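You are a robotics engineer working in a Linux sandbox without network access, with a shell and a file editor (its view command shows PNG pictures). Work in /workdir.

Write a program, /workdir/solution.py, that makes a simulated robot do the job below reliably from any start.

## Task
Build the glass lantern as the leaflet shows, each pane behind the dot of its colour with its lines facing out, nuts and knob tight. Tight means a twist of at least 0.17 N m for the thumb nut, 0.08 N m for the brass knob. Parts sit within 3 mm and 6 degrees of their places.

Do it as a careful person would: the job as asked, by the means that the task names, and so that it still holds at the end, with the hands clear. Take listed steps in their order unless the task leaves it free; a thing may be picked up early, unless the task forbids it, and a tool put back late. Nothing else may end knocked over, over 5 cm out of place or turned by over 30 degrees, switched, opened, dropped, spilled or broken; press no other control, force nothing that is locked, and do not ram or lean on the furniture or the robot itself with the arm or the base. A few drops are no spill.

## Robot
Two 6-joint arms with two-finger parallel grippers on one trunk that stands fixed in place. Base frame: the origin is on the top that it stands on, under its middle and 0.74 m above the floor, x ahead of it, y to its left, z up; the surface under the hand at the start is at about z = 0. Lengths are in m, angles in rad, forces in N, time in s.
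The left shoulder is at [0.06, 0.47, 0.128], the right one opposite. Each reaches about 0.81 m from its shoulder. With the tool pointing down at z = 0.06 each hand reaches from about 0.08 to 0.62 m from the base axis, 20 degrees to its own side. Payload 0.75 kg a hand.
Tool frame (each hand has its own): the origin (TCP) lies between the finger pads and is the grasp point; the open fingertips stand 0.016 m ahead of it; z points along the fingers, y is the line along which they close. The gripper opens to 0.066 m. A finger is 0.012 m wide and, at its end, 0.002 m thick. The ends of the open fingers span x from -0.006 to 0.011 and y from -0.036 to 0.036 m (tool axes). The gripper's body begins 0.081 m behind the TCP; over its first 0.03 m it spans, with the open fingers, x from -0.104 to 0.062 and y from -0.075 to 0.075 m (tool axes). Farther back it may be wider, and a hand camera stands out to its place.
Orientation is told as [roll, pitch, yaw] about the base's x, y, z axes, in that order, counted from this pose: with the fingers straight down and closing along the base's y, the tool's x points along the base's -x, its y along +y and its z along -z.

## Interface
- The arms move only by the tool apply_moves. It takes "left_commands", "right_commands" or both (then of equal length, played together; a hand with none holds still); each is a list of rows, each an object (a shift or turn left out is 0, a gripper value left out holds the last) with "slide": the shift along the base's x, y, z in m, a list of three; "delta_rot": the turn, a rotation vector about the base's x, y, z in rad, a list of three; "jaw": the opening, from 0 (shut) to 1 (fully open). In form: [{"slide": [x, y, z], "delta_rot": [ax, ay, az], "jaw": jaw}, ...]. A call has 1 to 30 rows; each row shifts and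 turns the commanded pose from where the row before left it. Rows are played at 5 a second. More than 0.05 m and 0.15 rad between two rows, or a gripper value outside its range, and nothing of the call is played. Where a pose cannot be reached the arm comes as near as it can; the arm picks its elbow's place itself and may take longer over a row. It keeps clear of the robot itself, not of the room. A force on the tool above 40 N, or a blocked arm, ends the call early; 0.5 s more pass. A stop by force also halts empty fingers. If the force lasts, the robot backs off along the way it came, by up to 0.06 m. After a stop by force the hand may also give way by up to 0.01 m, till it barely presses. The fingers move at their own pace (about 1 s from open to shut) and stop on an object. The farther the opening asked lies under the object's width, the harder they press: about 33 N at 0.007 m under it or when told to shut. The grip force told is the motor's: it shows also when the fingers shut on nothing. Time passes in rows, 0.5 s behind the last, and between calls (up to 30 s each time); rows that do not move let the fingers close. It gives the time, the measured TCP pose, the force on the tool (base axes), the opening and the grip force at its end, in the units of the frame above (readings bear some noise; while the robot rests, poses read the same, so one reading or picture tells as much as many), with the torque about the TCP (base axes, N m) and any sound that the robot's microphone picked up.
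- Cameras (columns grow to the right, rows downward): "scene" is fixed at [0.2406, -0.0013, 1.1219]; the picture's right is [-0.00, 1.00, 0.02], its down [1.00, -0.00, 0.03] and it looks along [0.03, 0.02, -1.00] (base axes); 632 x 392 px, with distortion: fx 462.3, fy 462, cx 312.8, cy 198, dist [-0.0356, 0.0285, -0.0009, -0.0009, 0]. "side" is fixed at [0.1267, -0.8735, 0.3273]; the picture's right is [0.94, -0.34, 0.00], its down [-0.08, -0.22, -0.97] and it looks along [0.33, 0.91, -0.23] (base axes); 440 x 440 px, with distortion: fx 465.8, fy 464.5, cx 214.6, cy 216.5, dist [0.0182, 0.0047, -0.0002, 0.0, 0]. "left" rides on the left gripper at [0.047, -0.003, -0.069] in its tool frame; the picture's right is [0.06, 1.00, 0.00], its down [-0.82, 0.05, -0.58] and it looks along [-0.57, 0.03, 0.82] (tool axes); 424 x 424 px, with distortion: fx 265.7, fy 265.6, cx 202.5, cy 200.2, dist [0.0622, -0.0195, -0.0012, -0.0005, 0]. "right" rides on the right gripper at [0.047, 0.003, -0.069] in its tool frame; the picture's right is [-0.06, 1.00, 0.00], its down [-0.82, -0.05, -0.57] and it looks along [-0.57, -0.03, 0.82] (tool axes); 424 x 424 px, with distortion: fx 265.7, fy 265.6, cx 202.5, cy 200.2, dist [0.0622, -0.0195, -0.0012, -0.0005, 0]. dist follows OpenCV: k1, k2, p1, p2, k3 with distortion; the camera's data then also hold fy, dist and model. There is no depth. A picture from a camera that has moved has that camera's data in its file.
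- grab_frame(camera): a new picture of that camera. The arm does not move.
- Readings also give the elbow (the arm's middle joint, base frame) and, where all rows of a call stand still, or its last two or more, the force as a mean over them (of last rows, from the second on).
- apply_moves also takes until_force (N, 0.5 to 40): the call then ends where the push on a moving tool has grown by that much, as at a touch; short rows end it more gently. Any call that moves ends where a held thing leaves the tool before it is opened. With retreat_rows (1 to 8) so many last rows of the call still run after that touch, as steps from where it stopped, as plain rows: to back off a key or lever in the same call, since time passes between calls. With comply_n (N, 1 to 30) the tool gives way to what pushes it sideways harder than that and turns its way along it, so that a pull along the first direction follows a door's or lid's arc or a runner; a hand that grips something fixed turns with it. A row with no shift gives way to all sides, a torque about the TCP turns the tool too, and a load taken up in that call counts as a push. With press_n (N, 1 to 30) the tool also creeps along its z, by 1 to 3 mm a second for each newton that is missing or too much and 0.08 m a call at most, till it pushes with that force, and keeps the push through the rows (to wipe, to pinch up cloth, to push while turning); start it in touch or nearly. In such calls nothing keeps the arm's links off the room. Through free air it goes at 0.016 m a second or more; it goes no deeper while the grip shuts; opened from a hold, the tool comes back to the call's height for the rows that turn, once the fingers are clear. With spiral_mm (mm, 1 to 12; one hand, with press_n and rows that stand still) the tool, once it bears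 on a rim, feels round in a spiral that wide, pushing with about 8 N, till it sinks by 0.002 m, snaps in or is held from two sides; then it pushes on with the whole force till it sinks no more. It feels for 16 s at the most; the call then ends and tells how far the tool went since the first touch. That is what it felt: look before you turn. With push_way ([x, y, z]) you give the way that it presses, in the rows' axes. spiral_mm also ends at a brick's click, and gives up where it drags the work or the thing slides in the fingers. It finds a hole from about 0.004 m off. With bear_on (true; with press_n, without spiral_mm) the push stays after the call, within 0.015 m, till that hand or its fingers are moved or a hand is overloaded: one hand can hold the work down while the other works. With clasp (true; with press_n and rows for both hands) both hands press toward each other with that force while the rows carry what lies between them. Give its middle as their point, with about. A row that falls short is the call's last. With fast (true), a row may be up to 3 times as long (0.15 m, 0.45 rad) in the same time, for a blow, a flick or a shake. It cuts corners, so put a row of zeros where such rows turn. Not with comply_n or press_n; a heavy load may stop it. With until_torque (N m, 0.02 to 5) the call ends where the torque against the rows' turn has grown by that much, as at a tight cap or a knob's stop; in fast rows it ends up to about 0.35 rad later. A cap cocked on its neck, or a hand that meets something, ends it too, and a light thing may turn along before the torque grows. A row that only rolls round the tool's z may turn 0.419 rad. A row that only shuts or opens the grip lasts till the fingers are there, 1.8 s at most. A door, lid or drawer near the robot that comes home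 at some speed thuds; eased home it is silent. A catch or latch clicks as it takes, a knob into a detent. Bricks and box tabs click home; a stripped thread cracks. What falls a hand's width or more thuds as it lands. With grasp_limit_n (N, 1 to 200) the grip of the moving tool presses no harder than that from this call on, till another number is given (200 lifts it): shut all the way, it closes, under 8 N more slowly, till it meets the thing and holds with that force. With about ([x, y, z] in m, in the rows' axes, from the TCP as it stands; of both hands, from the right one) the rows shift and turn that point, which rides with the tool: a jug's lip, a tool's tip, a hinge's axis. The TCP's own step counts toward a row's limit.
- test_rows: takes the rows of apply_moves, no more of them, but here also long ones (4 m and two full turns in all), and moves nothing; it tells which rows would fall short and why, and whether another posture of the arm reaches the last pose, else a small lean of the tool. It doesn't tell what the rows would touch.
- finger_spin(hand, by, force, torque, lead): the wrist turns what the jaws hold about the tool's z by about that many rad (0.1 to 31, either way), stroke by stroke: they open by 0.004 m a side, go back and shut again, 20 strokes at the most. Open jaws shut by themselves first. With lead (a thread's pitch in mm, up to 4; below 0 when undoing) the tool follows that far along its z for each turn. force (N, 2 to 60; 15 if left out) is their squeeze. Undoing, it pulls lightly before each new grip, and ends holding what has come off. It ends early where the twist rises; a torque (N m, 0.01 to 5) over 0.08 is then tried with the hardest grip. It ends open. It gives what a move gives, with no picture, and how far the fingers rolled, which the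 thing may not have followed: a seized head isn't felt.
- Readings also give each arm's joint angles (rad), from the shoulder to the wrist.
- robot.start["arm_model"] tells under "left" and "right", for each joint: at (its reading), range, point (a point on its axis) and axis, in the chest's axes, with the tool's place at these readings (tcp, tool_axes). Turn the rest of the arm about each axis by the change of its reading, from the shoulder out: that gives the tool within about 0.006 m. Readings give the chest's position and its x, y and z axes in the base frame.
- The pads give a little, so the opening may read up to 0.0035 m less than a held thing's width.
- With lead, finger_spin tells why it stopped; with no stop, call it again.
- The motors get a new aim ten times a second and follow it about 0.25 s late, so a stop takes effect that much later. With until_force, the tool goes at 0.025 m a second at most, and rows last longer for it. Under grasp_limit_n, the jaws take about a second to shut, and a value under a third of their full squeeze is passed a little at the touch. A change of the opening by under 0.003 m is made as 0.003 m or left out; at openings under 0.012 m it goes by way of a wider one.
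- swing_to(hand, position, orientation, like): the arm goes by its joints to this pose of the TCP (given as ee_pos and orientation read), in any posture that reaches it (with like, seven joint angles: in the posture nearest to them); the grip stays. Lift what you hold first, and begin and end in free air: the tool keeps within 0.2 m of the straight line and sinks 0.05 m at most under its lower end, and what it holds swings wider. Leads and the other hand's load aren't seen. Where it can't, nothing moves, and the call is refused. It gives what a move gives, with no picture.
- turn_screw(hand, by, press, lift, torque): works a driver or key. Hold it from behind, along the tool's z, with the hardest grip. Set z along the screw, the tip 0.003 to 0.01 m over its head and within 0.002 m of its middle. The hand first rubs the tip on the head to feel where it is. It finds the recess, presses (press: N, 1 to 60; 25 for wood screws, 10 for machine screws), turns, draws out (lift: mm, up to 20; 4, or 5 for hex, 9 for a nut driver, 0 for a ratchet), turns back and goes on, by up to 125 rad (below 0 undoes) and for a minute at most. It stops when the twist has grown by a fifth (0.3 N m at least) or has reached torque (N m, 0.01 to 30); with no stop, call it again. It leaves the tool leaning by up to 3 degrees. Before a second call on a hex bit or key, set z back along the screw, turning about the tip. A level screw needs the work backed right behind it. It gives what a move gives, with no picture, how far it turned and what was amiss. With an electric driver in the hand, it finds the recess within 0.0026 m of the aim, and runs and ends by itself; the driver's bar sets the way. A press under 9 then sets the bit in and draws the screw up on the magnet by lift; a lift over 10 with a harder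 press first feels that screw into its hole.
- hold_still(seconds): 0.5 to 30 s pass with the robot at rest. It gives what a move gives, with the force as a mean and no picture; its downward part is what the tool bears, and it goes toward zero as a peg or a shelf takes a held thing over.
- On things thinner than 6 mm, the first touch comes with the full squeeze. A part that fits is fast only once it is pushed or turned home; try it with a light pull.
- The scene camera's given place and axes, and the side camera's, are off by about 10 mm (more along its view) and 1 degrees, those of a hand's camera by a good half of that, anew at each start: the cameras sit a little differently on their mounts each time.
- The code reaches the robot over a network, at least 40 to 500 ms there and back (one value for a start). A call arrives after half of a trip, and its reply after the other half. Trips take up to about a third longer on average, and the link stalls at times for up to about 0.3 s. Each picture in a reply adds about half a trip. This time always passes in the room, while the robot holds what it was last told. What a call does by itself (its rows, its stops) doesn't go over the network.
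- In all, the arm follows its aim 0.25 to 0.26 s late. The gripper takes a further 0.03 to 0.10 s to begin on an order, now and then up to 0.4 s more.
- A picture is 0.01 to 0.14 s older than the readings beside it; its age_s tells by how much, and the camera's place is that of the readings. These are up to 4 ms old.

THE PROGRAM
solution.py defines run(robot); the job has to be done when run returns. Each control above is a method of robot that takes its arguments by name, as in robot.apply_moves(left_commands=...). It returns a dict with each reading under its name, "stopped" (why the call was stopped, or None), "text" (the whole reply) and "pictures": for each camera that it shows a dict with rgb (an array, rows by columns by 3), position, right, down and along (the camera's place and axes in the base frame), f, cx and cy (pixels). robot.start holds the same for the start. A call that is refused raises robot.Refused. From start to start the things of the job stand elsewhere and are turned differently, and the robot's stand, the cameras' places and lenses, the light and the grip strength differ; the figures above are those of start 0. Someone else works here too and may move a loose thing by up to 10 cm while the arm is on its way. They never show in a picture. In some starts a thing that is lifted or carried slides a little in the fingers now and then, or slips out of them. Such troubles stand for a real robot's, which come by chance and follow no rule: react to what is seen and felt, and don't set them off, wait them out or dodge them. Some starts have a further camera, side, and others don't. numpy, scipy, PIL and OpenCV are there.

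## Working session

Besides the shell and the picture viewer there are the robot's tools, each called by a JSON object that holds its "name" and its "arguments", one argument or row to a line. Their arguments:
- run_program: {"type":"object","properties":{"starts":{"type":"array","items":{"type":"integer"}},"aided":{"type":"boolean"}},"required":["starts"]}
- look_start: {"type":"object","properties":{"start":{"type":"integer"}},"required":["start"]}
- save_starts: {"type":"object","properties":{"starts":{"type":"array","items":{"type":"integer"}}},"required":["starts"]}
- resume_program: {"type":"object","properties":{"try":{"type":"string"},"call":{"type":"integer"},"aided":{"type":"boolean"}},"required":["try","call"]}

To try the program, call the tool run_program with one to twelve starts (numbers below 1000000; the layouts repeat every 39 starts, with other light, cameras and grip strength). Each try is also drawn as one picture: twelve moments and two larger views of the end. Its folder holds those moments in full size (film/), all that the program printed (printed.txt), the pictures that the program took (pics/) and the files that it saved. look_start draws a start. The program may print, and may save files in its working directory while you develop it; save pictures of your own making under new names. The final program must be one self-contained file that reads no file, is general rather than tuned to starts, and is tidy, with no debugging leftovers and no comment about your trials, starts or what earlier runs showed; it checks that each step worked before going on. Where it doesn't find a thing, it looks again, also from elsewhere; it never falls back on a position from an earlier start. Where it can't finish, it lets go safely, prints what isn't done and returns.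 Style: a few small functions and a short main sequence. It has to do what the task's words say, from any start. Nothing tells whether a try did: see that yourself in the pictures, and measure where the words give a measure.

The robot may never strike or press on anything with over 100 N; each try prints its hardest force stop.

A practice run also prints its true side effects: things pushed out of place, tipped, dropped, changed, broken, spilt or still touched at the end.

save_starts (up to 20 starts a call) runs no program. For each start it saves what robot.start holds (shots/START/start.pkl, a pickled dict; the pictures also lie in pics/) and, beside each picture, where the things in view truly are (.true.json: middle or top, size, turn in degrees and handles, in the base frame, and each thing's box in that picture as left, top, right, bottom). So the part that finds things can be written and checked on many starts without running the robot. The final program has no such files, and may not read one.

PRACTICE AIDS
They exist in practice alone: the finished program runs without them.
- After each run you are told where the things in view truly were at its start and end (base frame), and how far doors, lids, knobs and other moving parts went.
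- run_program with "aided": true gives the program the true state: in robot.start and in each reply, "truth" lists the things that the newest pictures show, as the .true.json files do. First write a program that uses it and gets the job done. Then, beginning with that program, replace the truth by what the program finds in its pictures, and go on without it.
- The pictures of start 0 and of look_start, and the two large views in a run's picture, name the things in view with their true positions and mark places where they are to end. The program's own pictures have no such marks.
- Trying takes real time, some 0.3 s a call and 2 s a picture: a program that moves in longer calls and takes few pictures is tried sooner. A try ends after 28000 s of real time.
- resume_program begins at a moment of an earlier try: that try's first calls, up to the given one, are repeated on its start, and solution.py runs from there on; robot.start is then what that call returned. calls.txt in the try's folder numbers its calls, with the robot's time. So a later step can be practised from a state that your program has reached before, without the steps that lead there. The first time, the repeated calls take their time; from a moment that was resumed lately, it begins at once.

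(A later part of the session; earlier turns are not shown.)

```bash
cd /workdir && cat src/a_geometry.py src/b_arm.py
```

```text
"""Builds the glass lantern with two arms, guided by 3-D outline models fitted to the pictures.

Poses are 4 x 4 matrices in the base frame. A part's own origin is the middle of its underside.
"""
import collections
import copy
import functools
import itertools

import cv2
import numpy as np
from numpy.linalg import inv, norm
from scipy import ndimage
from scipy.optimize import least_squares, linear_sum_assignment
from scipy.spatial import ConvexHull
from scipy.spatial.transform import Rotation

X, Y, Z = np.eye(3)
DOWN = np.diag([-1.0, 1.0, -1.0])
SIXTH = np.pi / 3


class Trouble(Exception):
    """A step did not work out."""


# ---------------------------------------------------------------- geometry

def rot(vector):
    return cv2.Rodrigues(np.array(vector, float))[0]


def pose(position=(0, 0, 0), axes=np.eye(3)):
    T = np.eye(4)
    T[:3, :3], T[:3, 3] = axes, position
    return T


def motion(six):
    return pose(six[:3], rot(six[3:]))


def six_of(T):
    return np.r_[T[:3, 3], Rotation.from_matrix(T[:3, :3]).as_rotvec()]


def upright(position, yaw=0.0):
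    return pose(position, rot(Z * yaw))


def lifted(T, height):
    return pose(Z * height) @ T


def turned_about(T, pivot, vector):
    return pose(pivot, rot(vector)) @ pose(-pivot) @ T


def carry(T, points):
    return points @ T[:3, :3].T + T[:3, 3]


def heading(angle):
    return np.stack([np.cos(angle), np.sin(angle), np.zeros_like(angle)], -1)


def bearing(vector):
    return np.arctan2(vector[1], vector[0])


def wrap(angle, period=2 * np.pi):
    return (angle + period / 2) % period - period / 2


def apart(A, B):
    """Level distance between the origins of two poses."""
    return norm(A[:2, 3] - B[:2, 3])


def tool_axes(azimuth, lean=np.zeros(3)):
    """Fingers down and the camera facing the azimuth, then tipped by the level rotation vector lean."""
    return rot(lean) @ rot(Z * azimuth) @ DOWN


def tipping(towards, angle):
    """The lean that points the fingers by an angle towards an azimuth."""
    return angle * heading(towards - np.pi / 2)


def lean_of(T):
    axis = np.cross(-Z, T[:3, 2])
    return axis * np.arctan2(norm(axis), -T[2, 2]) / max(norm(axis), 1e-12)


class Solid:
    """A convex body, kept as its bounding planes and as points along its edges."""

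    def __init__(self, corners):
        corners = np.array(corners, float)
        hull = ConvexHull(corners)
        self.planes = hull.equations[np.unique(hull.equations.round(6), axis=0, return_index=True)[1]]
        touches = np.abs(corners @ self.planes[:, :3].T + self.planes[:, 3]) < 1e-6
        points = np.vstack([np.linspace(corners[i], corners[j], 2 + int(norm(corners[i] - corners[j]) / 0.01))
                            for i, j in itertools.combinations(hull.vertices, 2)
                            if (touches[i] & touches[j]).sum() > 1])
        self.points = points[np.unique((points / 0.006).round(), axis=0, return_index=True)[1]]
        self.middle = corners.mean(0)
        self.radius = norm(corners - self.middle, axis=1).max()

    def at(self, T):
        moved = copy.copy(self)
        moved.planes, moved.points, moved.middle = self.planes @ inv(T), carry(T, self.points), carry(T, self.middle)
        return moved

    def distance(self, points):
        return (points @ self.planes[:, :3].T + self.planes[:, 3]).max(-1)

    def hides(self, points, eye, margin):
        """Which of the points lie behind the body, grown by the margin, as seen from the eye."""
        outside = points @ self.planes[:, :3].T + self.planes[:, 3] - margin
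        rate = (eye - points) @ self.planes[:, :3].T
        crossing = -outside / np.where(rate == 0, 1e-12, rate)
        return np.where(rate < 0, crossing, 0).max(1).clip(0) < np.where(rate < 0, 1, crossing).min(1).clip(None, 1)


def box(xs, ys, zs):
    return Solid(list(itertools.product(xs, ys, zs)))


def lathe(profile, at=np.zeros(3), sides=12):
    """A convex body of revolution from (radius, height) pairs."""
    around = heading(np.arange(sides) * 2 * np.pi / sides)
    return Solid(np.vstack([at + r * around + z * Z for r, z in profile]))


def gap(bodies, obstacles, enough=0.03):
    """The least distance between two lists of solids, as far as it is less than enough."""
    for a, b in itertools.product(bodies, obstacles):
        if b.distance(a.middle) - a.radius < enough and a.distance(b.middle) - b.radius < enough:
            enough = min(enough, a.distance(b.points).min(), b.distance(a.points).min())
    return enough


# ---------------------------------------------------------------- the arms

JOINT_LOW = np.array([-3.0, -1.5, 0.2, -2.8, 0.3, -3.02])
JOINT_HIGH = np.array([3.0, 1.36, 2.8, 2.8, 2.12, 3.02])
WRIST_REACH = 0.595
OPEN = 0.066
FINGER = Solid([(x * half, y, z) for half, ys, z in [(0.0065, (0, 0.002), 0.016), (0.03, (0.002, 0.025), -0.048),
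                                                     (0.022, (0.002, 0.028), -0.081)] for x in (-1, 1) for y in ys])
HAND = [box((-0.033, 0.033), (-0.078, 0.078), (-0.112, -0.081)),
        box((-0.045, 0.045), (-0.05, 0.05), (-0.24, -0.112)),
        box((0.03, 0.063), (-0.013, 0.013), (-0.11, -0.066)),
        box((-0.105, -0.03), (-0.025, 0.025), (-0.15, -0.09))]
HAND_POINTS = np.vstack([FINGER.points * [side, side, 1] + side * 0.03 * Y for side in (1, -1)] + [part.points for part in HAND])


def fingers(T, opening):
    return [FINGER.at(T @ pose(side * opening / 2 * Y, np.diag([side, side, 1]))) for side in (1, -1)]


def hand(T, opening):
    return fingers(T, opening) + [solid.at(T) for solid in HAND]


def friction(q):
    """The middle and the half width of the band within which a joint does not follow its command."""
    forearm = np.sin(q[1] + q[2])
    load = np.sin(q[1]) + forearm
    return (np.array([0, 3.8 * forearm - 18 * load, -6.8 * forearm, 0, 0, 0]) / 1000,
            np.array([2.2, 4.3 + 10.5 * load, 8.5, 1.7, 4.5, 2]) / 1000)


def give(q):
    """How far the commands must lie beyond the joints for each newton that the upright tool pushes down with."""
    forearm = np.sin(q[1] + q[2])
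    return np.array([0, np.sin(q[1]) + forearm, forearm, 0, 0, 0]) * 0.0023


def rows_between(A, B):
    slide, turn = B[:3, 3] - A[:3, 3], six_of(B @ inv(A))[3:]
    count = 1 + int(max(norm(slide) / 0.048, norm(turn) / 0.145))
    return [{"slide": list(slide / count), "delta_rot": list(turn / count)} for _ in range(count)]


class Arm:
    """One arm, moved in true poses: its joint offsets and its friction are made up for here."""

    def __init__(self, robot, side):
        self.robot, self.side = robot, side
        model = robot.start["arm_model"][side]
        chain = np.vstack([np.array(model["point"])[[1, 3, 5]], model["tcp"]])
        self.shoulder = chain[0] + robot.start["chest position"]
        self.links = norm(np.diff(chain, axis=0), axis=1)
        self.foot = lathe([(0.117, 0), (0.117, 0.07), (0.09, 0.095)], self.shoulder * [1, 1, 0], 24)
        self.offsets, self.shift = np.zeros(6), np.zeros(3)
        self.sightings = []
        self.held = None
        self.grip = None
        self.read(robot.start)
        self.bracket = inv(self.tcp) @ camera_pose(robot.start["pictures"][side])
        self.mount = self.bracket
        self.aim = self.resting_aim

    def forward(self, q):
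        T = pose(self.shoulder, rot(Z * q[0]) @ rot(Y * q[1])) @ pose(Z * self.links[0], rot(Y * q[2]))
        return T @ pose(Z * self.links[1], rot(Z * q[3]) @ rot(Y * q[4])) @ pose(Z * self.links[2], rot(Z * q[5]))

    def wrist(self, T):
        return T[:3, 3] - self.links[2] * T[:3, 2] - self.shoulder

    def joints(self, T):
        wrist, (upper, fore, _) = self.wrist(T), self.links
        elbow = np.arccos(np.clip((wrist @ wrist - upper ** 2 - fore ** 2) / (2 * upper * fore), -1, 1))
        pitch = np.arctan2(norm(wrist[:2]), wrist[2]) - np.arctan2(fore * np.sin(elbow), upper + fore * np.cos(elbow))
        M = (rot(Z * bearing(wrist)) @ rot(Y * (pitch + elbow))).T @ T[:3, :3]
        return np.array([bearing(wrist), pitch, elbow, np.arctan2(M[1, 2], M[0, 2]),
                         np.arccos(np.clip(M[2, 2], -1, 1)), np.arctan2(M[2, 1], -M[2, 0])])

    def readings_for(self, T):
        return wrap(self.joints(T) - self.offsets)

    def reaches(self, T):
        """Whether the joints allow a pose, and the robot does not take it to be too near the arm's own foot."""
        q = self.readings_for(T)
        if self.foot.distance(T[:3, 3]) < 0.1 and self.foot.distance(carry(self.forward(q), HAND_POINTS)).min() < 0:
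            return False
        return norm(self.wrist(T)) < WRIST_REACH + 0.001 and (JOINT_LOW < q).all() and (q < JOINT_HIGH).all()

    def within_reach(self, T, pivot=None):
        """The pose, tipped about the pivot just as far as the arm's length and the bend of its wrist need."""
        pivot = T[:3, 3] if pivot is None else pivot
        for _ in range(40):
            wrist = self.wrist(T)
            excess = norm(wrist) - WRIST_REACH
            if excess > 1e-4:
                gain = np.cross(wrist / norm(wrist), wrist + self.shoulder - pivot) * [1, 1, 0]
                T = turned_about(T, pivot, gain / norm(gain) * min(0.05, excess / norm(gain)))
                continue
            q = self.joints(T)
            overbent = q[4] - self.offsets[4] - JOINT_HIGH[4]
            if overbent < 0:
                break
            T = turned_about(T, pivot, T[:3, :3] @ rot(-q[5] * Z) @ Y * -min(0.05, overbent + 0.002))
        return T

    def span(self, points):
        """The level distance from the shoulder."""
        return norm((points - self.shoulder)[..., :2], axis=-1)

    def radial(self, position):
        return bearing(position - self.shoulder)

    @property
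    def tcp(self):
        return self.forward(self.q + self.offsets)

    @property
    def resting_aim(self):
        """About where the robot itself sets the joints' commands, at the start and after a stop."""
        return self.q + 1.2 * friction(self.q)[0]

    def read(self, reply):
        axes = Rotation.from_euler("xyz", reply[self.side + "_orientation"]).as_matrix() @ DOWN
        self.reading = pose(reply[self.side + "_ee_pos"], axes)
        self.q = self.joints(pose(self.shift) @ self.reading)
        self.opening = reply[self.side + "_gripper_width"]
        self.reply = reply
        self.carry_along()

    def carry_along(self):
        if self.held:
            self.held.pose = self.tcp @ self.grip

    def attitude(self, T):
        """A pose as position, lean and an azimuth that counts whole turns the way the wrist joint does."""
        lean, q = lean_of(T), self.readings_for(T)
        azimuth = bearing((rot(-lean) @ T[:3, :3] @ DOWN)[:, 0])
        return np.r_[T[:3, 3], lean, q[0] - q[5] + wrap(azimuth - q[0] + q[5])]

    def line(self, A, B, stride=0.035):
        """Evenly spaced poses from A (left out) to B."""
        a, b = self.attitude(A), self.attitude(B)
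        count = 1 + int(max(norm((b - a)[:3]) / stride, norm((b - a)[3:]) / 0.12))
        return [self.within_reach(pose(s[:3], tool_axes(s[6], s[3:6]))) for s in np.linspace(a, b, count + 1)[1:]]

    def command(self, rows, **options):
        self.read(self.robot.apply_moves(**{self.side + "_commands": rows}, **options))
        if self.reply["stopped"] or "out of reach" in self.reply["text"]:
            self.aim = self.resting_aim
            return False
        return True

    def play(self, aims, opening=None, pause=1, **options):
        """Takes the joints' commands through the aims; tells whether nothing stopped it."""
        rows = []
        for aim in aims:
            rows += rows_between(self.forward(self.aim), self.forward(aim))
            self.aim = aim
        rows += [{"slide": [0, 0, 0]} for _ in range(pause)]
        if opening is not None:
            rows[0]["jaw"] = opening / OPEN
        return all(self.command(rows[first:first + 30], **options) for first in range(0, len(rows), 30))

    def follow(self, path, opening=None, learn=0.3):
        """Moves through the poses, and learns this share of what the arm is left off the last one."""
        aims, q = [], self.q
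        for T in path:
            goal = self.readings_for(T)
            sag, band = friction(goal)
            aims.append(goal + sag + np.clip(20 * (goal - q), -band, band))
            q = (q + goal) / 2
        if not self.play(aims, opening):
            raise Trouble(self.reply["stopped"] or "the %s arm does not get there" % self.side)
        self.aim = self.aim - learn * (goal - self.q)

    def go(self, *goals, stride=0.035, **options):
        """Moves in straight lines through the goals, easing into the last."""
        path = [self.tcp]
        for goal in goals:
            path += self.line(path[-1], goal, stride)
        a, b = self.attitude(path[-2]), self.attitude(path[-1])
        if norm(a - b) > 0.008:
            path[-1:-1] = [pose(s[:3], tool_axes(s[6], s[3:6])) for s in (b + 0.4 * (a - b), b + 0.1 * (a - b))]
        self.follow(path[1:], **options)

    def alight(self, T):
        """Comes down on a pose from above, the last of the way by what the readings show to be left."""
        self.go(*[self.within_reach(lifted(T, height)) for height in (0.01, 0.0025)], stride=0.01)
        for _ in range(5):
            if (self.tcp - T)[2, 3] < 0.0009 or not self.play([self.aim + 0.8 * (self.readings_for(T) - self.q)]):
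                break

    def relax(self):
        """Takes back any push, by commanding the pose that the arm is in."""
        self.play([self.q + friction(self.q)[0]])

    def jaws(self, opening, force=None):
        limit = {} if force is None else {"grasp_limit_n": force}
        self.command([{"jaw": opening / OPEN}], **limit)
```

```bash
cd /workdir && cat src/c_vision.py src/d_shapes.py
```

```text
# ---------------------------------------------------------------- pictures

def camera_pose(picture):
    axes = np.array([picture["right"], picture["down"], picture["along"]]).T
    return pose(picture["position"], Rotation.from_matrix(axes).as_matrix())


def sample(image, uv):
    uv = uv.astype(np.float32)
    return cv2.remap(image, uv[..., 0], uv[..., 1], cv2.INTER_CUBIC, borderMode=cv2.BORDER_REPLICATE)


def grain_of(image, faint):
    """How clearly an edge runs through each pixel, as a vector at twice the angle of its normal."""
    smooth = np.log(cv2.GaussianBlur(image.clip(0), (0, 0), 0.7) + 40)
    gx, gy = (cv2.Sobel(smooth, cv2.CV_32F, *order) for order in ((1, 0), (0, 1)))
    xx, yy, xy = (cv2.transform(a * b, np.ones((1, 3))) for a, b in ((gx, gx), (gy, gy), (gx, gy)))
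    return np.dstack([xx - yy, 2 * xy]) / (xx + yy + faint)[..., None]


def tint_of(rgb):
    """Red over green, green over blue, and brightness, as logarithms."""
    return np.log(rgb.clip(0) + 12) @ np.array([[1, 0, 0], [-1, 1, 1], [0, -1, 0]], np.float32)


class View:
    """A picture with its lens, its camera's pose and, in the camera's frame, the fingers that hide some of it."""

    def __init__(self, picture):
        self.image = picture["rgb"].astype(np.float32)
        self.focal = np.array([picture["f"], picture.get("fy", picture["f"])])
        self.centre = np.array([picture["cx"], picture["cy"]])
        self.distortion = np.array(picture.get("dist", np.zeros(5)), float)
        self.pose = camera_pose(picture)
        self.blinds = []

    def project(self, points):
        p = carry(inv(self.pose), points)
        x, y = np.moveaxis(p[..., :2] / np.maximum(p[..., 2:], 1e-3), -1, 0).clip(-3, 3)
        k1, k2, p1, p2, k3 = self.distortion
        r = np.minimum(x * x + y * y, 2)
        bulge = 1 + r * (k1 + r * (k2 + r * k3))
        return self.centre + self.focal * np.stack([x * bulge + 2 * p1 * x * y + p2 * (r + 2 * x * x),
                                                    y * bulge + 2 * p2 * x * y + p1 * (r + 2 * y * y)], -1)

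    def rays(self, uv):
        flat = cv2.undistortPoints(((uv - self.centre) / self.focal).reshape(-1, 1, 2), np.eye(3), self.distortion)
        return np.c_[flat.reshape(-1, 2), np.ones(len(flat))] @ self.pose[:3, :3].T

    def grain(self):
        return cv2.GaussianBlur(grain_of(self.image, 0.1), (0, 0), 1.2)

    def unhidden(self):
        """A mask of the pixels that the blinds leave free."""
        height, width = self.image.shape[:2]
        uv = np.stack(np.meshgrid(np.arange(2.0, width, 4), np.arange(2.0, height, 4)), -1)
        free = self.shows(self.pose[:3, 3] + self.rays(uv)).reshape(uv.shape[:2]).astype(np.float32)
        return cv2.resize(cv2.erode(free, np.ones((3, 3))), (width, height))

    def frames(self, uv):
        return ((uv > 3) & (uv < np.array(self.image.shape[1::-1]) - 4)).all(-1)

    def shows(self, points, others=()):
        seen, local = self.frames(self.project(points)), carry(inv(self.pose), points)
        for solid in self.blinds:
            seen[seen] = ~solid.hides(local[seen], 0 * Z, 0.0015)
        for solid in others:
            seen[seen] = ~solid.hides(points[seen], self.pose[:3, 3], 0.0005)
        return seen


# An outline is an array with a row for each point on an edge: the point, the edge's direction, a direction
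# across it, and whether the picture gets brighter (1) or darker (-1) that way, or may do either (0).

def circle(radius, height, count, change=0, at=np.zeros(3)):
    angles = (np.arange(count) + 0.5) * 2 * np.pi / count
    out = heading(angles)
    return np.c_[at + radius * out + height * Z, heading(angles + np.pi / 2), out, np.full(count, change)]


def segment(a, b, across, count, change=0):
    a, b = np.array(a, float), np.array(b, float)
    share = (np.arange(count)[:, None] + 0.5) / count
    return np.c_[a + share * (b - a), np.tile(np.r_[(b - a) / norm(b - a), across, change], (count, 1))]


def flanks(profile, eye, count, change=0, at=np.zeros(3)):
    """The silhouette of a body of revolution."""
    lines, eye = [np.zeros((0, 10))], eye - at
    for (r0, z0), (r1, z1) in zip(profile, profile[1:]):
        cosine = (r0 + (r1 - r0) * (eye[2] - z0) / (z1 - z0 + 1e-9)) / (norm(eye[:2]) + 1e-9)
        for side in (1, -1) if abs(cosine) < 1 else ():
            out = heading(bearing(eye) + side * np.arccos(cosine))
            lines.append(segment(at + r0 * out + z0 * Z, at + r1 * out + z1 * Z, out, count, change))
    return np.vstack(lines)


def outline_in(view, shape, T, others=()):
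    """What a view shows of a shape's outline at a pose: points, pixels, normals and brightness changes."""
    eye = carry(inv(T), view.pose[:3, 3])
    outline = shape.outline(eye)
    for solid in () if shape.clear else shape.solids:
        outline = outline[~solid.hides(outline[:, :3], eye, -0.0002)]
    outline = outline[view.shows(carry(T, outline[:, :3]), others)]
    points = carry(T, outline[:, :3])
    uv = view.project(points)
    along, across = (view.project(points + 1e-4 * outline[:, i:i + 3] @ T[:3, :3].T) - uv for i in (3, 6))
    normal = along[:, ::-1] * [1, -1] / (norm(along, axis=1, keepdims=True) + 1e-12)
    normal *= np.where((normal * across).sum(1) < 0, -1, 1)[:, None]
    spread = norm(along, axis=1) * norm(points - view.pose[:3, 3], axis=1) > 0.12e-4 * view.focal[0]
    return points[spread], uv[spread], normal[spread], outline[spread, 9]


def nearest_edges(view, uv, normal, change, span):
    """For each pixel, how far along its normal the likeliest edge lies, and how clear that edge is."""
    steps = np.arange(-span - 1, span + 1.01, 0.5)
    line = uv[:, None] + steps[:, None] * normal[:, None]
    profile = sum(sample(view.image, line + side * normal[:, None, ::-1] * [1, -1]) for side in (-1, 0, 1)) / 3
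    slope = profile[:, 2:] - profile[:, :-2]
    strength = norm(slope, axis=2) * (change[:, None] * slope.sum(2) >= 0)
    strength *= 100 / (profile[:, 1:-1].max(2).clip(0) + 40)
    before, peak, after, steps = strength[:, :-2], strength[:, 1:-1], strength[:, 2:], steps[2:-2]
    score = np.minimum(peak, 25) * ((peak >= before) & (peak > after)) * np.exp(-(steps / span) ** 2)
    best = np.arange(len(uv)), score.argmax(1)
    bend = np.minimum(before[best] - 2 * peak[best] + after[best], -1e-6)
    clarity = np.clip((peak[best] - 3) / 12, 0, 1) * (score[best] > 0)
    return (steps[best[1]] + 0.25 * (before[best] - after[best]) / bend) * (clarity > 0), clarity


# A body is a list of parts or views that move as one, with the expected error along and about a frame's axes.
Body = collections.namedtuple("Body", "things frame freedom")
FIXED = 1e-5


def edge_terms(view, part, bodies, others, span):
    """For each point seen of a part's outline: how the bodies' motions shift it, and the nearest edge."""
    points, uv, normal, change = outline_in(view, part.shape, part.pose, others)
    if not len(points):
        return np.zeros((0, 6 * len(bodies) + 2))
    pull = np.stack([((view.project(points + 1e-5 * axis) - uv) * normal).sum(1) / 1e-5 for axis in (X, Y, Z)], 1)
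    slopes = [((part in things) - (view in things)) * slope @ frame[:3, :3]
              for things, frame, _ in bodies for slope in (pull, np.cross(points - frame[:3, 3], pull))]
    return np.column_stack(slopes + list(nearest_edges(view, uv, normal, change, span)))


def adjust(views, parts, bodies, spans=(8, 5, 3, 2, 2), others=()):
    """Moves the bodies till the parts' outlines lie on the edges in the views.

    Gives for each part how well each of its points has met an edge, and the information matrix."""
    prior = np.diag(np.concatenate([body.freedom for body in bodies]) ** -2)
    bodies, x = list(bodies), np.zeros(len(prior))
    for span in spans:
        solids = {part: part.solids for part in parts} if len(parts) > 1 else {}
        screens = [[solid for other in solids if other is not part for solid in solids[other]] for part in parts]
        terms = [np.vstack([edge_terms(view, part, bodies, screen + list(others), span) for view in views])
                 for part, screen in zip(parts, screens)]
        rows = np.vstack(terms)
        J, offset, clarity, dx = rows[:, :-2], rows[:, -2], rows[:, -1], 0 * x
        for _ in range(4):
            weight = 2 * clarity / (1 + (3 * (offset - J @ dx) / span) ** 2) ** 2
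            information = J.T @ (J * weight[:, None]) + prior
            dx = np.linalg.solve(information, J.T @ (weight * offset) - prior @ x)
        x += dx
        for index, (body, step) in enumerate(zip(bodies, dx.reshape(-1, 6))):
            bodies[index] = body._replace(frame=body.frame @ motion(step))
            for thing in body.things:
                thing.pose = bodies[index].frame @ inv(body.frame) @ thing.pose
    return [(np.abs(rows[:, -2] - rows[:, :-2] @ dx) < 1) * np.sqrt(rows[:, -1]) for rows in terms], information


def share_of(hits):
    return hits.sum() / max(len(hits), 10)


def fit(views, part, T, freedom, frame=None, spans=(8, 5, 3, 2, 2), others=()):
    """The pose near T that fits a part to the views, the share of its outline found and the information matrix."""
    part = copy.copy(part)
    part.pose = T
    hits, information = adjust(views, [part], [Body([part], T if frame is None else frame, freedom)], spans, others)
    return part.pose, share_of(hits[0]), information


def scan(views, shape, T, reach, others=(), count=4):
    """The shifts of a pose, up to the reach along each axis, that put most of the outline on edges."""
    step = min(3 * norm(view.pose[:3, 3] - carry(T, shape.solids[0].middle)) / view.focal[0] for view in views)
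    axes = [np.linspace(-r, r, 1 + 2 * min(int(r / step + 0.5), 16)) * (r > step / 2) for r in reach]
    shifts = np.stack(np.meshgrid(*axes, indexing="ij"), -1)
    score = np.zeros(shifts.shape[:3])
    for view in views:
        points, _, normal, _ = outline_in(view, shape, T, others)
        for point, (nx, ny) in list(zip(points, normal))[::1 + len(points) // 150]:
            u, v = np.moveaxis(view.project(point + shifts).round().astype(int), -1, 0)
            grain = view.grain[v.clip(0, len(view.grain) - 1), u.clip(0, view.grain.shape[1] - 1)]
            score += grain @ [nx * nx - ny * ny, 2 * nx * ny]
    peaks = score == ndimage.maximum_filter(score, 3)
    return [pose(shift) @ T for shift in shifts[peaks][np.argsort(-score[peaks])[:count]]]


# ---------------------------------------------------------------- the parts

COLOURS = ["red", "orange", "yellow", "green", "blue", "purple"]
BASE_RADIUS, BASE_TOP, RAIL_TOP = 0.0954, 0.02, 0.0246
POST_HEIGHT, PANE_HEIGHT, RING_HEIGHT = 0.106, 0.1, 0.008
RING_RADIUS, RING_BORE, ROD_CIRCLE = 0.088, 0.03, 0.072
PANE_CIRCLE = ROD_CIRCLE * np.cos(SIXTH / 2)
RODS = [ROD_CIRCLE * heading((k + 0.5) * SIXTH) for k in range(6)]
ROD_TOPS = [0.131, 0.143] * 3


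class Shape:
    def __init__(self, outline, *solids, clear=False):
        self.outline, self.solids, self.clear = outline, solids, clear


def rim(radius, near, far, eye, count, change=0):
    """A circle that lies at one height on the eye's side, and at another beyond."""
    line = circle(radius, far, count, change)
    line[line[:, 6:9] @ eye > radius, 2] = near
    return line


def base_outline(eye):
    lines = [rim(BASE_RADIUS, 0.0017, BASE_TOP - 0.0033, eye, 90, 1)]
    for k in range(6):
        out, along = heading(k * SIXTH), heading(k * SIXTH + np.pi / 2)
        lines.append(circle(0.0096, BASE_TOP + 0.0003, 14, -1, 0.08 * out))
        for side in (1, -1):
            middle = (PANE_CIRCLE + side * 0.002) * out + RAIL_TOP * Z
            lines.append(segment(middle - 0.026 * along, middle + 0.026 * along, side * out, 8, -1))
    return np.vstack(lines)


def rods_outline(eye):
    lines = [base_outline(eye)]
    for rod, top in zip(RODS, ROD_TOPS):
        lines += [flanks([(0.003, 0.03), (0.003, 0.122)], eye, 8, at=rod), circle(0.0021, top, 6, at=rod),
                  flanks([(0.003, 0.126), (0.003, top - 0.001)], eye, int((top - 0.124) / 0.002), at=rod)]
    return np.vstack(lines)


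def post_outline(eye):
    """The grooves open a sixth of a turn to either side of the post's x axis."""
    skin = np.vstack([circle(0.012, POST_HEIGHT, 40), circle(0.012, 0, 24),
                      flanks([(0.012, 0), (0.012, POST_HEIGHT)], eye, 20)])
    lines, top = [circle(0.0034, POST_HEIGHT, 14, 1)], POST_HEIGHT * Z
    for angle in (SIXTH, -SIXTH):
        out, along = heading(angle), heading(angle + np.pi / 2)
        skin = skin[skin[:, 6:9] @ out < 0.95]
        lines.append(segment(0.006 * out - 0.003 * along + top, 0.006 * out + 0.003 * along + top, out, 6))
        for wall in (0.0035 * along, -0.0035 * along):
            lines.append(segment(0.0067 * out + wall + top, 0.011 * out + wall + top, -wall / norm(wall), 6))
            lines.append(segment(0.0115 * out + wall, 0.0115 * out + wall + top, -wall / norm(wall), 6))
    return np.vstack(lines + [skin])


def pane_outline(eye):
    """The lined face looks along the pane's y axis."""
    lines, top = [], PANE_HEIGHT * Z
    for side in (1, -1):
        face, end = side * 0.003 * Y, side * 0.029 * X
        for level in (0 * Z, top):
            lines.append(segment(level + face - 0.028 * X, level + face + 0.028 * X, side * Y, 16))
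            lines.append(segment(level + end - 0.002 * Y, level + end + 0.002 * Y, side * X, 4))
        lines += [segment(end + edge, end + edge + top, side * X, 12) for edge in (face, -face)]
    return np.vstack(lines)


def ring_outline(eye):
    lines = [rim(RING_RADIUS, 0.0006, RING_HEIGHT - 0.0006, eye, 160), rim(RING_BORE, RING_HEIGHT, 0, eye, 60)]
    return np.vstack(lines + [circle(0.0036, RING_HEIGHT, 16, 1, rod) for rod in RODS])


def cup_outline(eye):
    foot = circle(0.0242, 0, 36)
    return np.vstack([foot[foot[:, 6:9] @ eye > 0.025], circle(0.025, 0.032, 36), circle(0.0219, 0.032, 36),
                      circle(0.022, 0.0055, 36), flanks([(0.0242, 0), (0.025, 0.032)], eye, 8)])


def turned_shape(profiles, circles):
    """A shape from convex (radius, height) profiles and its sharp rims as (radius, height)."""
    rims = [circle(r, z, 12 + int(r * 900)) for r, z in circles]
    return Shape(lambda eye: np.vstack(rims + [flanks(profile, eye, 8) for profile in profiles]),
                 *[lathe(profile, sides=16) for profile in profiles])


SHAPES = {
    "base": Shape(base_outline, lathe([(BASE_RADIUS, 0), (BASE_RADIUS, BASE_TOP - 0.0033)], sides=24),
                  *[lathe([(0.003, BASE_TOP), (0.003, top)], rod, 6) for rod, top in zip(RODS, ROD_TOPS)]),
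    "cup": Shape(cup_outline, lathe([(0.0242, 0), (0.025, 0.032)], sides=16), clear=True),
    "candle": turned_shape([[(0.02, 0), (0.02, 0.0485)]], [(0.02, 0), (0.02, 0.0485)]),
    "post": Shape(post_outline, lathe([(0.012, 0), (0.012, POST_HEIGHT)])),
    "pane": Shape(pane_outline, box((-0.029, 0.029), (-0.003, 0.003), (0, PANE_HEIGHT))),
    "ring": Shape(ring_outline, lathe([(RING_RADIUS, 0), (RING_RADIUS, RING_HEIGHT)], sides=36), clear=True),
    "nut": turned_shape([[(0.0125, 0), (0.0125, 0.012)]], [(0.0125, 0), (0.0125, 0.012), (0.003, 0.012)]),
    "cap": turned_shape([[(0.034, 0.006), (0.034, 0.0075)], [(0.0213, 0), (0.0213, 0.0267)],
                         [(0.026, 0.0267), (0.003, 0.0376)], [(0.003, 0.0376), (0.003, 0.0445)]],
                        [(0.034, 0.0075), (0.026, 0.0267)]),
    "knob": turned_shape([[(0.0085, 0), (0.0085, 0.0105)], [(0.0125, 0.0105), (0.0125, 0.023), (0.001, 0.0295)]],
                         [(0.0085, 0), (0.0125, 0.0105), (0.0125, 0.023)]),
}


class Part:
    def __init__(self, kind, T, colour=None):
        self.kind, self.shape, self.pose, self.colour = kind, SHAPES[kind], T, colour
        self.seated, self.seat, self.home = kind == "base", None, None

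    @property
    def radius(self):
        return norm(self.shape.solids[0].points[:, :2], axis=1).max()

    @property
    def solids(self):
        return [solid.at(self.pose) for solid in self.shape.solids]

    @property
    def lying(self):
        return self.pose[2, 2] < 0.3


def solids_of(parts):
    return [solid for part in parts for solid in part.solids]
```

```bash
cd /workdir && cat src/e_calibrate.py src/f_bench.py src/g_find.py
```

```text
# ---------------------------------------------------------------- looking and calibrating

Sighting = collections.namedtuple("Sighting", "view seen weight place")


def hand_view(arm, picture):
    """The view of a hand's camera, at its true pose."""
    view = View(picture)
    view.told, view.reading = view.pose, arm.reading
    arm.q = arm.joints(view.told @ inv(arm.bracket))
    arm.carry_along()
    view.pose = arm.tcp @ arm.mount
    view.blinds = fingers(inv(arm.mount), arm.opening)
    return view


def snap(arm):
    return hand_view(arm, arm.robot.grab_frame(camera=arm.side)["pictures"][arm.side])


def viewpoint(arm, target, azimuth, lean, distance, ahead=0.35):
    """A tool pose whose camera sees the target at an angle ahead of the way that the fingers point."""
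    axes = tool_axes(azimuth, lean)
    eye = target - distance * axes @ [-np.sin(ahead), 0, np.cos(ahead)]
    return arm.within_reach(pose(eye - axes @ arm.mount[:3, 3], axes), target)


def match_readings(arm):
    """Finds the camera's bracket and the steady shift between the readings and the places told with pictures."""
    views = [sighting.view for sighting in arm.sightings]
    terms = np.vstack([np.c_[view.reading[:3, :3], np.eye(3)] for view in views] + [0.1 * np.eye(6)[3:]])
    sums = np.concatenate([(view.told - view.reading)[:3, 3] for view in views] + [np.zeros(3)])
    place, arm.shift = np.linalg.lstsq(terms, sums, rcond=None)[0].reshape(2, 3)
    axes = Rotation.from_matrix([(inv(view.reading) @ view.told)[:3, :3] for view in views]).mean()
    arm.bracket = pose(place, axes.as_matrix())


def calibrate(arms, places):
    """Solves for the joint offsets, the cameras' mounts and the places where the base has stood."""
    starts = [upright(T[:3, 3] * [1, 1, 0], bearing(T[:3, 0])) for T in places]
    spread = np.r_[np.tile([0.03] * 6 + [0.005] * 3 + [0.01] * 3, 2), np.tile([0.05, 0.05, 0.2], len(places))]
    joints = [[arm.joints(sighting.view.told @ inv(arm.bracket)) for sighting in arm.sightings] for arm in arms]

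    def unpack(x):
        return x[:24].reshape(2, 2, 6), [T @ upright([a, b, 0], c) for T, (a, b, c) in zip(starts, x[24:].reshape(-1, 3))]

    def misfit(x):
        errors, poses = unpack(x)
        return np.concatenate([x / spread] + [
            weight @ six_of(inv(arm.forward(q + offsets) @ arm.bracket @ motion(shift) @ seen) @ poses[place])
            for arm, (offsets, shift), angles in zip(arms, errors, joints)
            for q, (_, seen, weight, place) in zip(angles, arm.sightings)])

    errors, places[:] = unpack(least_squares(misfit, 0 * spread, x_scale=spread, loss="soft_l1", f_scale=2).x)
    for arm, (offsets, shift) in zip(arms, errors):
        arm.offsets, arm.mount = offsets, arm.bracket @ motion(shift)


def record_sighting(arm, view, T, information, place):
    floor = np.diag([2e-4] * 3 + [5e-4] * 3) ** 2
    weight = np.linalg.cholesky(inv(inv(information) + floor)).T
    arm.sightings.append(Sighting(view, inv(view.pose) @ T, weight, place))
    match_readings(arm)


# ---------------------------------------------------------------- the bench

CELL = 0.002
CELLS = np.dstack(np.meshgrid(np.arange(-0.03, 0.82, CELL), np.arange(-0.64, 0.64, CELL), [0.0], indexing="ij"))
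LOW_THINGS = Solid([(x, y, z) for x in (-0.1, 0.9) for y in (-0.9, 0.9) for z in (0, 0.05)])


class Bench:
    """The arms, and all that is known to stand on the table."""

    def __init__(self, robot):
        self.arms = [Arm(robot, "left"), Arm(robot, "right")]
        self.base = Part("base", pose())
        self.parts, self.places, self.dots = [], [], []
        self.stands = [lathe([(0.046, 0), (0.046, 0.05)]), lathe([(0.022, 0), (0.022, 0.6)])]
        self.stands += [lathe([(0.1, 0), (0.1, 0.07), (0.08, 0.1)], arm.shoulder * [1, 1, 0]) for arm in self.arms]
        self.walls = []
        self.clutter = np.ones(CELLS.shape[:2])
        self.surveys = 0
        self.builder, self.watcher, self.workpiece = self.arms[0], None, None
        self.mismatch = pose()

    @property
    def fixtures(self):
        return self.stands + self.walls

    def obstacles(self, *without):
        return self.fixtures + solids_of(part for part in self.parts if part not in without)

    def other(self, arm):
        return self.arms[arm is self.arms[0]]

    def nearer_arm(self, T):
        return min(self.arms, key=lambda arm: arm.span(T[:3, 3]))

    def loose(self, kind):
        return [part for part in self.parts if part.kind == kind and not part.seated]

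    def seated(self, kind):
        return [part for part in self.parts if part.kind == kind and part.seated]

    @property
    def built(self):
        return [part for part in self.parts if part.seated]

    def from_clutter(self, points):
        """How far points on the table are from the holders and from things that are no part of the job."""
        cells = np.moveaxis((points - CELLS[0, 0])[..., :2] / CELL, -1, 0)
        return ndimage.map_coordinates(self.clutter, cells, order=1, mode="nearest")

    def room(self, points, *without):
        """How far points on the table are from anything at all."""
        distances = [solid.distance(points + Z * 0.007) for solid in self.obstacles(*without)]
        return np.min(distances + [self.from_clutter(points)], axis=0)

    def shift_lantern(self, change):
        for part in self.built:
            part.pose = change @ part.pose


def load_of(arm, T, opening):
    """The hand and what it holds, at a pose, with room for that to slide down in the fingers."""
    held = [solid.at(lifted(T @ arm.grip, -slide)) for solid in arm.held.shape.solids for slide in (0, 0.012)] if arm.held else []
    return hand(T, opening) + held


def park_pose(arm):
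    return pose(arm.shoulder * [1, 1.17, 0] + [0.19, 0, 0.28], tool_axes(0.0))


def route(bench, arm, goal):
    """Corners of a way to the goal that rises, crosses over everything and comes down."""
    other, start, ways = bench.other(arm), arm.tcp, []
    obstacles = bench.obstacles(arm.held) + [LOW_THINGS] + hand(other.tcp, other.opening)
    homeward = (park_pose(arm) - (start + goal) / 2)[:3, 3] * [1, 1, 0]
    for detour, height in itertools.product((0 * X, homeward / 4, homeward / 2, 0.1 * X), (0.1, 0.15, 0.19, 0.23, 0.27, 0.31)):
        corners = [arm.within_reach(lifted(T, max(0, height - T[2, 3]))) for T in (start, goal)]
        if detour.any():
            line = arm.line(*corners)
            corners.insert(1, arm.within_reach(pose(detour) @ line[len(line) // 2]))
        path = [T for pair in zip(corners, corners[1:]) for T in arm.line(*pair)]
        room = 0.03
        for T in path:
            room = gap(load_of(arm, T, OPEN), obstacles, room) if arm.reaches(T) else -1
            if room < 0:
                break
        ways.append((room, corners))
        if room > 0.022:
            break
    room, corners = max(ways, key=lambda way: round(way[0] / 0.003))
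    if room < 0:
        raise Trouble("no free way for the %s arm" % arm.side)
    return corners + [goal] * int(corners[-1][2, 3] > goal[2, 3] + 0.001)


def park(bench, arm):
    if apart(arm.tcp, park_pose(arm)) > 0.05:
        arm.go(*route(bench, arm, park_pose(arm)), opening=None if arm.held else OPEN)


def travel(bench, arm, goal, **options):
    bench.watcher = None
    park(bench, bench.other(arm))
    arm.go(*route(bench, arm, goal), **options)


def first_free(bench, arm, poses, others=()):
    """The first of some poses that the open hand can take with room to spare."""
    obstacles = bench.obstacles() + [LOW_THINGS] + list(others)
    for T in poses:
        if arm.reaches(T) and (arm.wrist(T) + arm.shoulder)[0] > 0.03 and gap(hand(T, OPEN), obstacles) > 0.025:
            return T
    raise Trouble("the %s hand has no room to look from" % arm.side)


# ---------------------------------------------------------------- finding things

Look = collections.namedtuple("Look", "count levels top radius tint share")
LOOKS = {
    "base": Look(1, [0], 0.017, BASE_RADIUS, (-0.12, -0.2, -0.8), 0.6),
    "ring": Look(1, [0, 0.016], RING_HEIGHT, RING_RADIUS, (0.15, -0.05, -0.8), 0.4),
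    "post": Look(6, [0, 0.014], POST_HEIGHT, 0.012, (0.19, -0.03, -1.15), 0.5),
    "pane": Look(6, [0.012], PANE_HEIGHT, 0.003, None, 0.47),
    "cap": Look(1, [0], 0.0075, 0.034, (0.55, 0.3, -0.6), 0.55),
    "candle": Look(1, [0], 0.0485, 0.02, (-0.13, -0.19, 0.2), 0.5),
    "cup": Look(1, [0], 0.032, 0.0235, (-0.06, -0.09, -0.14), 0.33),
    "nut": Look(3, [0, 0.014], 0.012, 0.0125, (0.05, 0.4, -0.15), 0.55),
    "knob": Look(1, [0], 0.02, 0.0125, (0.09, 0.45, -0.35), 0.55),
}
BRASS = ("nut", "knob")
HUES = {"red": -0.1, "orange": 0.95, "yellow": 1.55, "green": 2.2, "blue": -2.05, "purple": -1.2}
LEAFLET = (0.19, 0.42, 0.21)


def wood_tint(view):
    """The tint of the table top in a view: that of the brighter half of what it shows at table level."""
    cells = CELLS[20:260:4, 20:-20:4].reshape(-1, 3)
    uv = view.project(cells[view.shows(cells)])
    if len(uv) < 20:
        uv = np.argwhere(view.unhidden[::8, ::8] > 0.9)[:, ::-1] * 8
    tints = tint_of(sample(view.image, uv[None])[0])
    return np.median(tints[tints[:, 2] >= np.median(tints[:, 2])], axis=0)


class Survey:
    """Views from above, laid over each other on level planes: what is at a plane's height comes out sharp."""

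    def __init__(self, views):
        self.views, self.layers = views, {}
        for view in views:
            view.wood = wood_tint(view)

    def from_above(self, height):
        """For each view: its picture on the plane, and how well it sees each cell."""
        cells = cv2.resize(CELLS, None, fx=0.2, fy=0.2, interpolation=cv2.INTER_AREA) + height * Z
        for view in self.views:
            ray = view.pose[:3, 3] - cells
            weight = 0.09 * ray[..., 2] ** 4 / norm(ray, axis=2) ** 6
            maps = cv2.resize(np.dstack([view.project(cells), weight]).astype(np.float32), CELLS.shape[1::-1])
            yield view, sample(view.image, maps), maps[..., 2] * sample(view.unhidden, maps).clip(0, 1)

    def layer(self, height):
        """The mean grain and the mean tint, against the wood's, on a plane."""
        if height not in self.layers:
            total, weights = 0, 0.02
            for view, image, weight in self.from_above(height):
                total = total + np.dstack([grain_of(image, 0.3), tint_of(image) - view.wood]) * weight[..., None]
                weights = weights + weight
            self.layers[height] = np.split(total / weights[..., None], [2], axis=2)
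        return self.layers[height]

    def covered(self):
        """The cells where the views agree that something other than the bare table is seen."""
        odd, weights = 0, 0.002
        for view, image, weight in self.from_above(0.004):
            red, green, bright = np.moveaxis(cv2.GaussianBlur(tint_of(image) - view.wood, (0, 0), 1), -1, 0)
            odd = odd + weight * ((abs(red - 0.25 * green) > 0.06) | (abs(green - 0.1) > 0.27) | (bright < -0.8))
            weights = weights + weight
        return odd > 0.6 * weights

    def nearest(self, point, count):
        """The views that show a point best."""
        views = [view for view in self.views if view.shows(point[None])[0] and norm(view.pose[:3, 3] - point) < 0.65]
        return sorted(views, key=lambda view: norm((view.pose[:3, 3] - point) * [1.5, 1.5, 1]))[:count]

    def tints(self, points):
        """The tints of some neighbouring points in each of the nearest views."""
        views = [view for view in self.nearest(points.mean(0), 9) if view.shows(points).all()][:5]
        return np.array([tint_of(sample(view.image, view.project(points)[None])[0]) - view.wood for view in views]
                        or [0 * points])


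def votes(grain, outline, yaws=(0,)):
    """For each cell, how much of a level outline lies on edges when its origin is there, and at which yaw."""
    size, maps = int(norm(outline[:, :2], axis=1).max() / CELL) + 2, []
    for yaw in yaws:
        kernels = np.zeros((2, 2 * size + 1, 2 * size + 1), np.float32)
        points, normals = (outline[:, i:i + 3] @ rot(Z * yaw).T for i in (0, 6))
        for (x, y, _), (nx, ny, _) in zip((points / CELL).round().astype(int) + size, normals):
            kernels[:, x, y] += np.array([ny * ny - nx * nx, 2 * nx * ny]) / len(outline)
        maps.append(sum(cv2.filter2D(grain[..., i].copy(), -1, kernels[i], borderType=cv2.BORDER_CONSTANT) for i in (0, 1)))
    return np.max(maps, axis=0), np.array(yaws)[np.argmax(maps, axis=0)]


def disc_mean(image, radius):
    disc = cv2.getStructuringElement(cv2.MORPH_ELLIPSE, (2 * int(radius / CELL) + 1,) * 2).astype(np.float32)
    return cv2.filter2D(image, -1, disc / disc.sum())


def peaks(score, count):
    spots = np.argwhere(score == ndimage.maximum_filter(score, 17))
    return [tuple(spot) for spot in spots[np.argsort(-score[tuple(spots.T)])[:count]]]


def proposals(survey, kind, count):
    """Likely poses of a kind of part, the likeliest first, each with its score."""
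    look, found = LOOKS[kind], []
    for level in look.levels:
        grain, tint = survey.layer(level + look.top)
        if kind == "pane":
            top = np.vstack([segment(side * Y - 0.028 * X, side * Y + 0.028 * X, Y, 28) for side in (0.003, -0.003)])
            score, yaw = votes(grain, top, np.arange(0, np.pi, np.pi / 30))
            score += 0.4 * norm(disc_mean(tint, 0.002)[..., :2], axis=2).clip(0, 0.7)
        else:
            score, yaw = votes(grain, circle(look.radius, 0, 120))
            score -= norm((disc_mean(tint, 0.8 * look.radius) - look.tint) * [1, 0.7, 0.4], axis=2)
        found += [(score[spot], upright(CELLS[spot] + level * Z, yaw[spot])) for spot in peaks(score, count)]
    return sorted(found, key=lambda pair: -pair[0])[:count]


def has_hole(survey, T, top):
    """Whether the middle of a brass part's top is much darker than the rest of it."""
    spots = np.vstack([circle(r, top, 8)[:, :3] for r in (0.0007, 0.002, 0.0035, 0.007)])
    brightness = survey.tints(carry(T, spots))[..., 2]
    return np.median(np.median(brightness[:, 24:], axis=1) - brightness[:, :24].min(1)) > 0.55


def is_clear(survey, T, top):
    """Whether the wood's own colour shows through a part."""
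    red, _, bright = np.median(survey.tints(carry(T, circle(0.014, top, 12)[:, :3])), axis=(0, 1))
    return -0.2 < red < 0.06 and bright > -0.6


def groove_mark(view, T):
    """How clearly a groove shows in a post's top where its pose has none."""
    corners = np.array([(-0.0107, 0.0035), (-0.006, 0.0035), (-0.006, -0.0035), (-0.0107, -0.0035)])
    corners, steps = np.c_[corners, np.full(4, POST_HEIGHT)], []
    for a, b in zip(corners, corners[1:]):
        wall, across = np.linspace(a, b, 6)[1:-1], 0.0013 * np.cross(b - a, Z) / norm(b - a)
        sides = tint_of(sample(view.image, view.project(carry(T, np.array([wall + across, wall - across]))))).mean(1)
        steps.append(norm(sides[0] - sides[1]))
    return np.sqrt(steps).mean()


def groove_turn(sights):
    """The turn that puts both grooves of a post right, given views with poses that have at least one right."""
    return min((0, 2 * SIXTH, -2 * SIXTH), key=lambda turn: sum(groove_mark(view, T @ upright(0 * Z, turn)) for view, T in sights))


def best_fit(views, part, starts):
    """Fits a resting part to the views from each start. Gives the best pose, and each view's own pose and share."""
    freedom = [0.003, 0.003, 0.002, FIXED, FIXED, 0.2 if HANDLING[part.kind].turns or part.lying else FIXED]
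    T = max((fit(views, part, T, freedom, pose(T[:3, 3]), (4, 3, 2)) for T in starts), key=lambda x: x[1])[0]
    return T, *zip(*[fit([view], part, T, [0.0015] * 3 + [FIXED] * 3, spans=(3, 2, 2))[:2] for view in views])


def examine(survey, kind, T):
    """Fits a standing part to the nearest views; gives its pose and the share of its outline that they show."""
    top = LOOKS[kind].top
    views = survey.nearest(carry(T, top * Z), 4)
    yaws = {"post": np.arange(12) * np.pi / 6, "ring": np.arange(20) * SIXTH / 20}.get(kind, [0])
    T, poses, shares = best_fit(views, Part(kind, T), [T @ upright(0 * Z, yaw) for yaw in yaws])
    if kind == "post":
        T = T @ upright(0 * Z, groove_turn(list(zip(views, poses))))
    if kind in BRASS and has_hole(survey, T, top) != (kind == "nut") or kind == "cup" and not is_clear(survey, T, top):
        return T, 0
    return T, np.mean(shares)


def examine_lying(survey, kind, T):
    """The same for a part that has fallen on its side."""
    look = LOOKS[kind]
    views = survey.nearest(carry(T, look.top * Z), 4)
    toppled = pose(0.012 * Z, rot(Y * np.pi / 2)) @ pose(-0.6 * look.top * Z)
    starts = [upright(T[:3, 3], yaw) @ toppled for yaw in np.arange(16) * np.pi / 8]
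    starts = [scan(views, SHAPES[kind], start, [0.009, 0.009, 0], count=1)[0] for start in starts]
    T, _, shares = best_fit(views, Part(kind, toppled), starts)
    return T, np.mean(shares)


def find_parts(bench, survey, kind, examine):
    """Looks for the parts of a kind that are still missing, wherever nothing else is known to be."""
    look, found = LOOKS[kind], []
    missing = look.count - len(bench.seated(kind) + bench.loose(kind))
    for score, T in proposals(survey, kind, 4 * look.count + 8) if missing else ():
        top = carry(T, look.top * Z)
        if score > -0.05 and all(solid.distance(top) > 0.004 for solid in bench.obstacles()):
            if apart(T, bench.base.pose) > BASE_RADIUS and survey.nearest(top, 1):
                T, share = examine(survey, kind, T)
                found += [(share + score / 2, T)] if share > look.share else []
    parts = []
    for _, T in sorted(found, key=lambda pair: -pair[0]):
        if all(apart(T, part.pose) > 0.02 for part in parts):
            parts.append(Part(kind, T))
    bench.parts += parts[:missing]


def name_colours(tints, names):
    """Gives each of the tints another of the names, by its hue."""
    misfit = [[abs(wrap(bearing(tint) - HUES[name])) ** 2 for name in names] for tint in tints]
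    return [names[index] for index in linear_sum_assignment(misfit)[1]]


def pane_colours(survey, panes, names):
    tops = segment([-0.02, 0, PANE_HEIGHT], [0.02, 0, PANE_HEIGHT], Y, 9)[:, :3]
    return name_colours([np.median(survey.tints(carry(pane.pose, tops)), axis=(0, 1)) for pane in panes], names)


def lines_on(view, T):
    """How clearly thin upright lines show near the top of the face that looks along a pane's y axis."""
    face = np.arange(-0.023, 0.0231, 0.0005)[:, None, None] * X + 0.003 * Y + np.arange(0.076, 0.092, 0.002)[:, None] * Z
    profile = np.log(sample(view.image, view.project(carry(T, face))).clip(0) + 20).mean((1, 2))
    return np.sort(np.abs(profile - ndimage.median_filter(profile, 17, mode="nearest")))[-8:].mean()


def read_dots(survey, base):
    spot = circle(0.003, BASE_TOP, 6)[:, :3]
    tints = [np.median(survey.tints(carry(base.pose, spot + 0.08 * heading(k * SIXTH))), axis=(0, 1)) for k in range(6)]
    return name_colours(tints, COLOURS)


def rod_lengths(survey, base):
    """For each rod, how clearly it goes on above the height of the short ones."""
    scores = np.zeros(6)
    for view, k in itertools.product(survey.views, range(6)):
        stretch = Shape(lambda eye: flanks([(0.003, 0.134), (0.003, 0.141)], eye, 4, at=RODS[k]))
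        _, uv, normal, _ = outline_in(view, stretch, base.pose)
        for (u, v), (nx, ny) in zip(uv.round().astype(int), normal):
            scores[k] += view.grain[v, u] @ [nx * nx - ny * ny, 2 * nx * ny]
    return scores


def landmarks(bench, *without):
    """The parts by whose edges the lantern is told, and the solids of all the others."""
    marks = [part for part in bench.built if part.kind in ("base", "post", "ring", "cap") and part not in without]
    return marks, solids_of(part for part in bench.parts if part not in marks + list(without))


def find_lantern(bench, survey):
    """Finds anew where the base stands with all that is built on it."""
    yaw, trials = bearing(bench.base.pose[:3, 0]), []
    spots = [bench.base.pose] + [T for _, T in proposals(survey, "base", 4)]
    for turn, spot in itertools.product(np.array([0, 1, -1, 2, -2, 3]) * SIXTH / 7, spots):
        bench.shift_lantern(upright(spot[:3, 3], yaw + turn) @ inv(bench.base.pose))
        views, (marks, others) = survey.nearest(carry(spot, 0.05 * Z), 5), landmarks(bench)
        if views:
            body = Body(bench.built, bench.base.pose, [0.01, 0.01, 0.001, FIXED, FIXED, 0.1])
            hits, _ = adjust(views, marks, [body], (8, 5, 3, 3), others)
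            trials.append((share_of(np.concatenate(hits)), bench.base.pose))
            if trials[-1][0] > 0.6:
                break
    bench.shift_lantern(max(trials, key=lambda trial: trial[0])[1] @ inv(bench.base.pose))


def find_wall(survey):
    """The wall behind the table: the last long straight edge across it."""
    edge = np.vstack([segment(0.25 * side * Y, 0.52 * side * Y, X, 100) for side in (1, -1)])
    score, yaw = (values[:, len(CELLS[0]) // 2] for values in votes(survey.layer(0)[0], edge, np.arange(-4, 5) * 0.007))
    row = np.argmax(score * (CELLS[:, 0, 0] > 0.62))
    return box((0, 0.1), (-1, 1), (0, 0.7)).at(upright(CELLS[row, 0, 0] * X, yaw[row]))


def find_leaflet(survey):
    """The leaflet's stand, a tent whose foot is a rectangle of white card."""
    depth, width, height = LEAFLET
    grain, tint = survey.layer(0)
    foot = np.vstack([segment(-width / 2 * Y, width / 2 * Y, X, 200)] + [
        segment(side * Y, side * Y + depth * X, Y, 80) for side in (width / 2, -width / 2)])
    score, yaw = votes(grain, foot, np.arange(-0.3, 0.301, 0.015))
    card = cv2.boxFilter((tint[..., 1] < -0.15) * (tint[..., 2] > -0.6) * 1.0, -1, (int(width / CELL), 40), anchor=(-1, 0))
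    spot = peaks(score + 0.5 * card, 1)[0]
    tent = Solid([(x, y, z) for x, z in ((0, 0), (depth, 0), (0.65 * depth, height)) for y in (-width / 2, width / 2)])
    return tent.at(upright(CELLS[spot], yaw[spot]))


def find_clutter(bench, survey):
    """For each cell, the distance to whatever else covers the table: holders, and things that are no part of the job."""
    mask = survey.covered()
    for solid in bench.fixtures + solids_of(part for part in bench.parts if part.pose[2, 3] < 0.006):
        mask[mask] = solid.distance(CELLS[mask] + solid.points[:, 2].min() * Z + 0.001 * Z) > 0.01
    return CELL * ndimage.distance_transform_edt(~ndimage.binary_opening(mask, np.ones((7, 7))))


def survey_poses(arm, round_):
    """Where a hand goes to look over its half of the table; each round looks from somewhat other places."""
    inward = -np.sign(arm.shoulder[1])
    fan = np.array([76, 50, 24, -2]) - 9 * (round_ % 2)
    stations = [(0.42, 0.29, 0, a) for a in fan] + [(0.2, 0.29, 0, a) for a in fan[::-1]] + [(0.47, 0.29, 2.5, a) for a in fan]
    stations += [(0.23, 0.22, 2.7, a) for a in fan[::-1]]
    swing = -0.35 * (round_ % 3)
    return [arm.within_reach(pose(arm.shoulder * [1, 1, 0] + radius * heading(inward * np.radians(angle)) + height * Z,
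                                  tool_axes(inward * (np.radians(angle) + turn + swing))))
            for radius, height, turn, angle in stations]


def take_stock(bench):
    """Looks over the whole table, and finds anew every part that is not yet in its place."""
    views = []
    for arm in bench.arms:
        for T in survey_poses(arm, bench.surveys):
            if arm.reaches(T) and gap(hand(T, OPEN), bench.fixtures) > 0.02:
                travel(bench, arm, T, opening=OPEN)
                views.append(snap(arm))
    bench.surveys += 1
    read_table(bench, Survey(views))


def read_table(bench, survey):
    bench.walls = [find_wall(survey), find_leaflet(survey)]
    bench.parts = bench.built
    find_lantern(bench, survey)
    for kind in LOOKS:
        find_parts(bench, survey, kind, examine)
    for kind in BRASS:
        find_parts(bench, survey, kind, examine_lying)
    if bench.loose("pane"):
        left = [colour for colour in COLOURS if colour not in [pane.colour for pane in bench.seated("pane")]]
        for pane, colour in zip(bench.loose("pane"), pane_colours(survey, bench.loose("pane"), left)):
            pane.colour = colour
    bench.clutter = find_clutter(bench, survey)
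```

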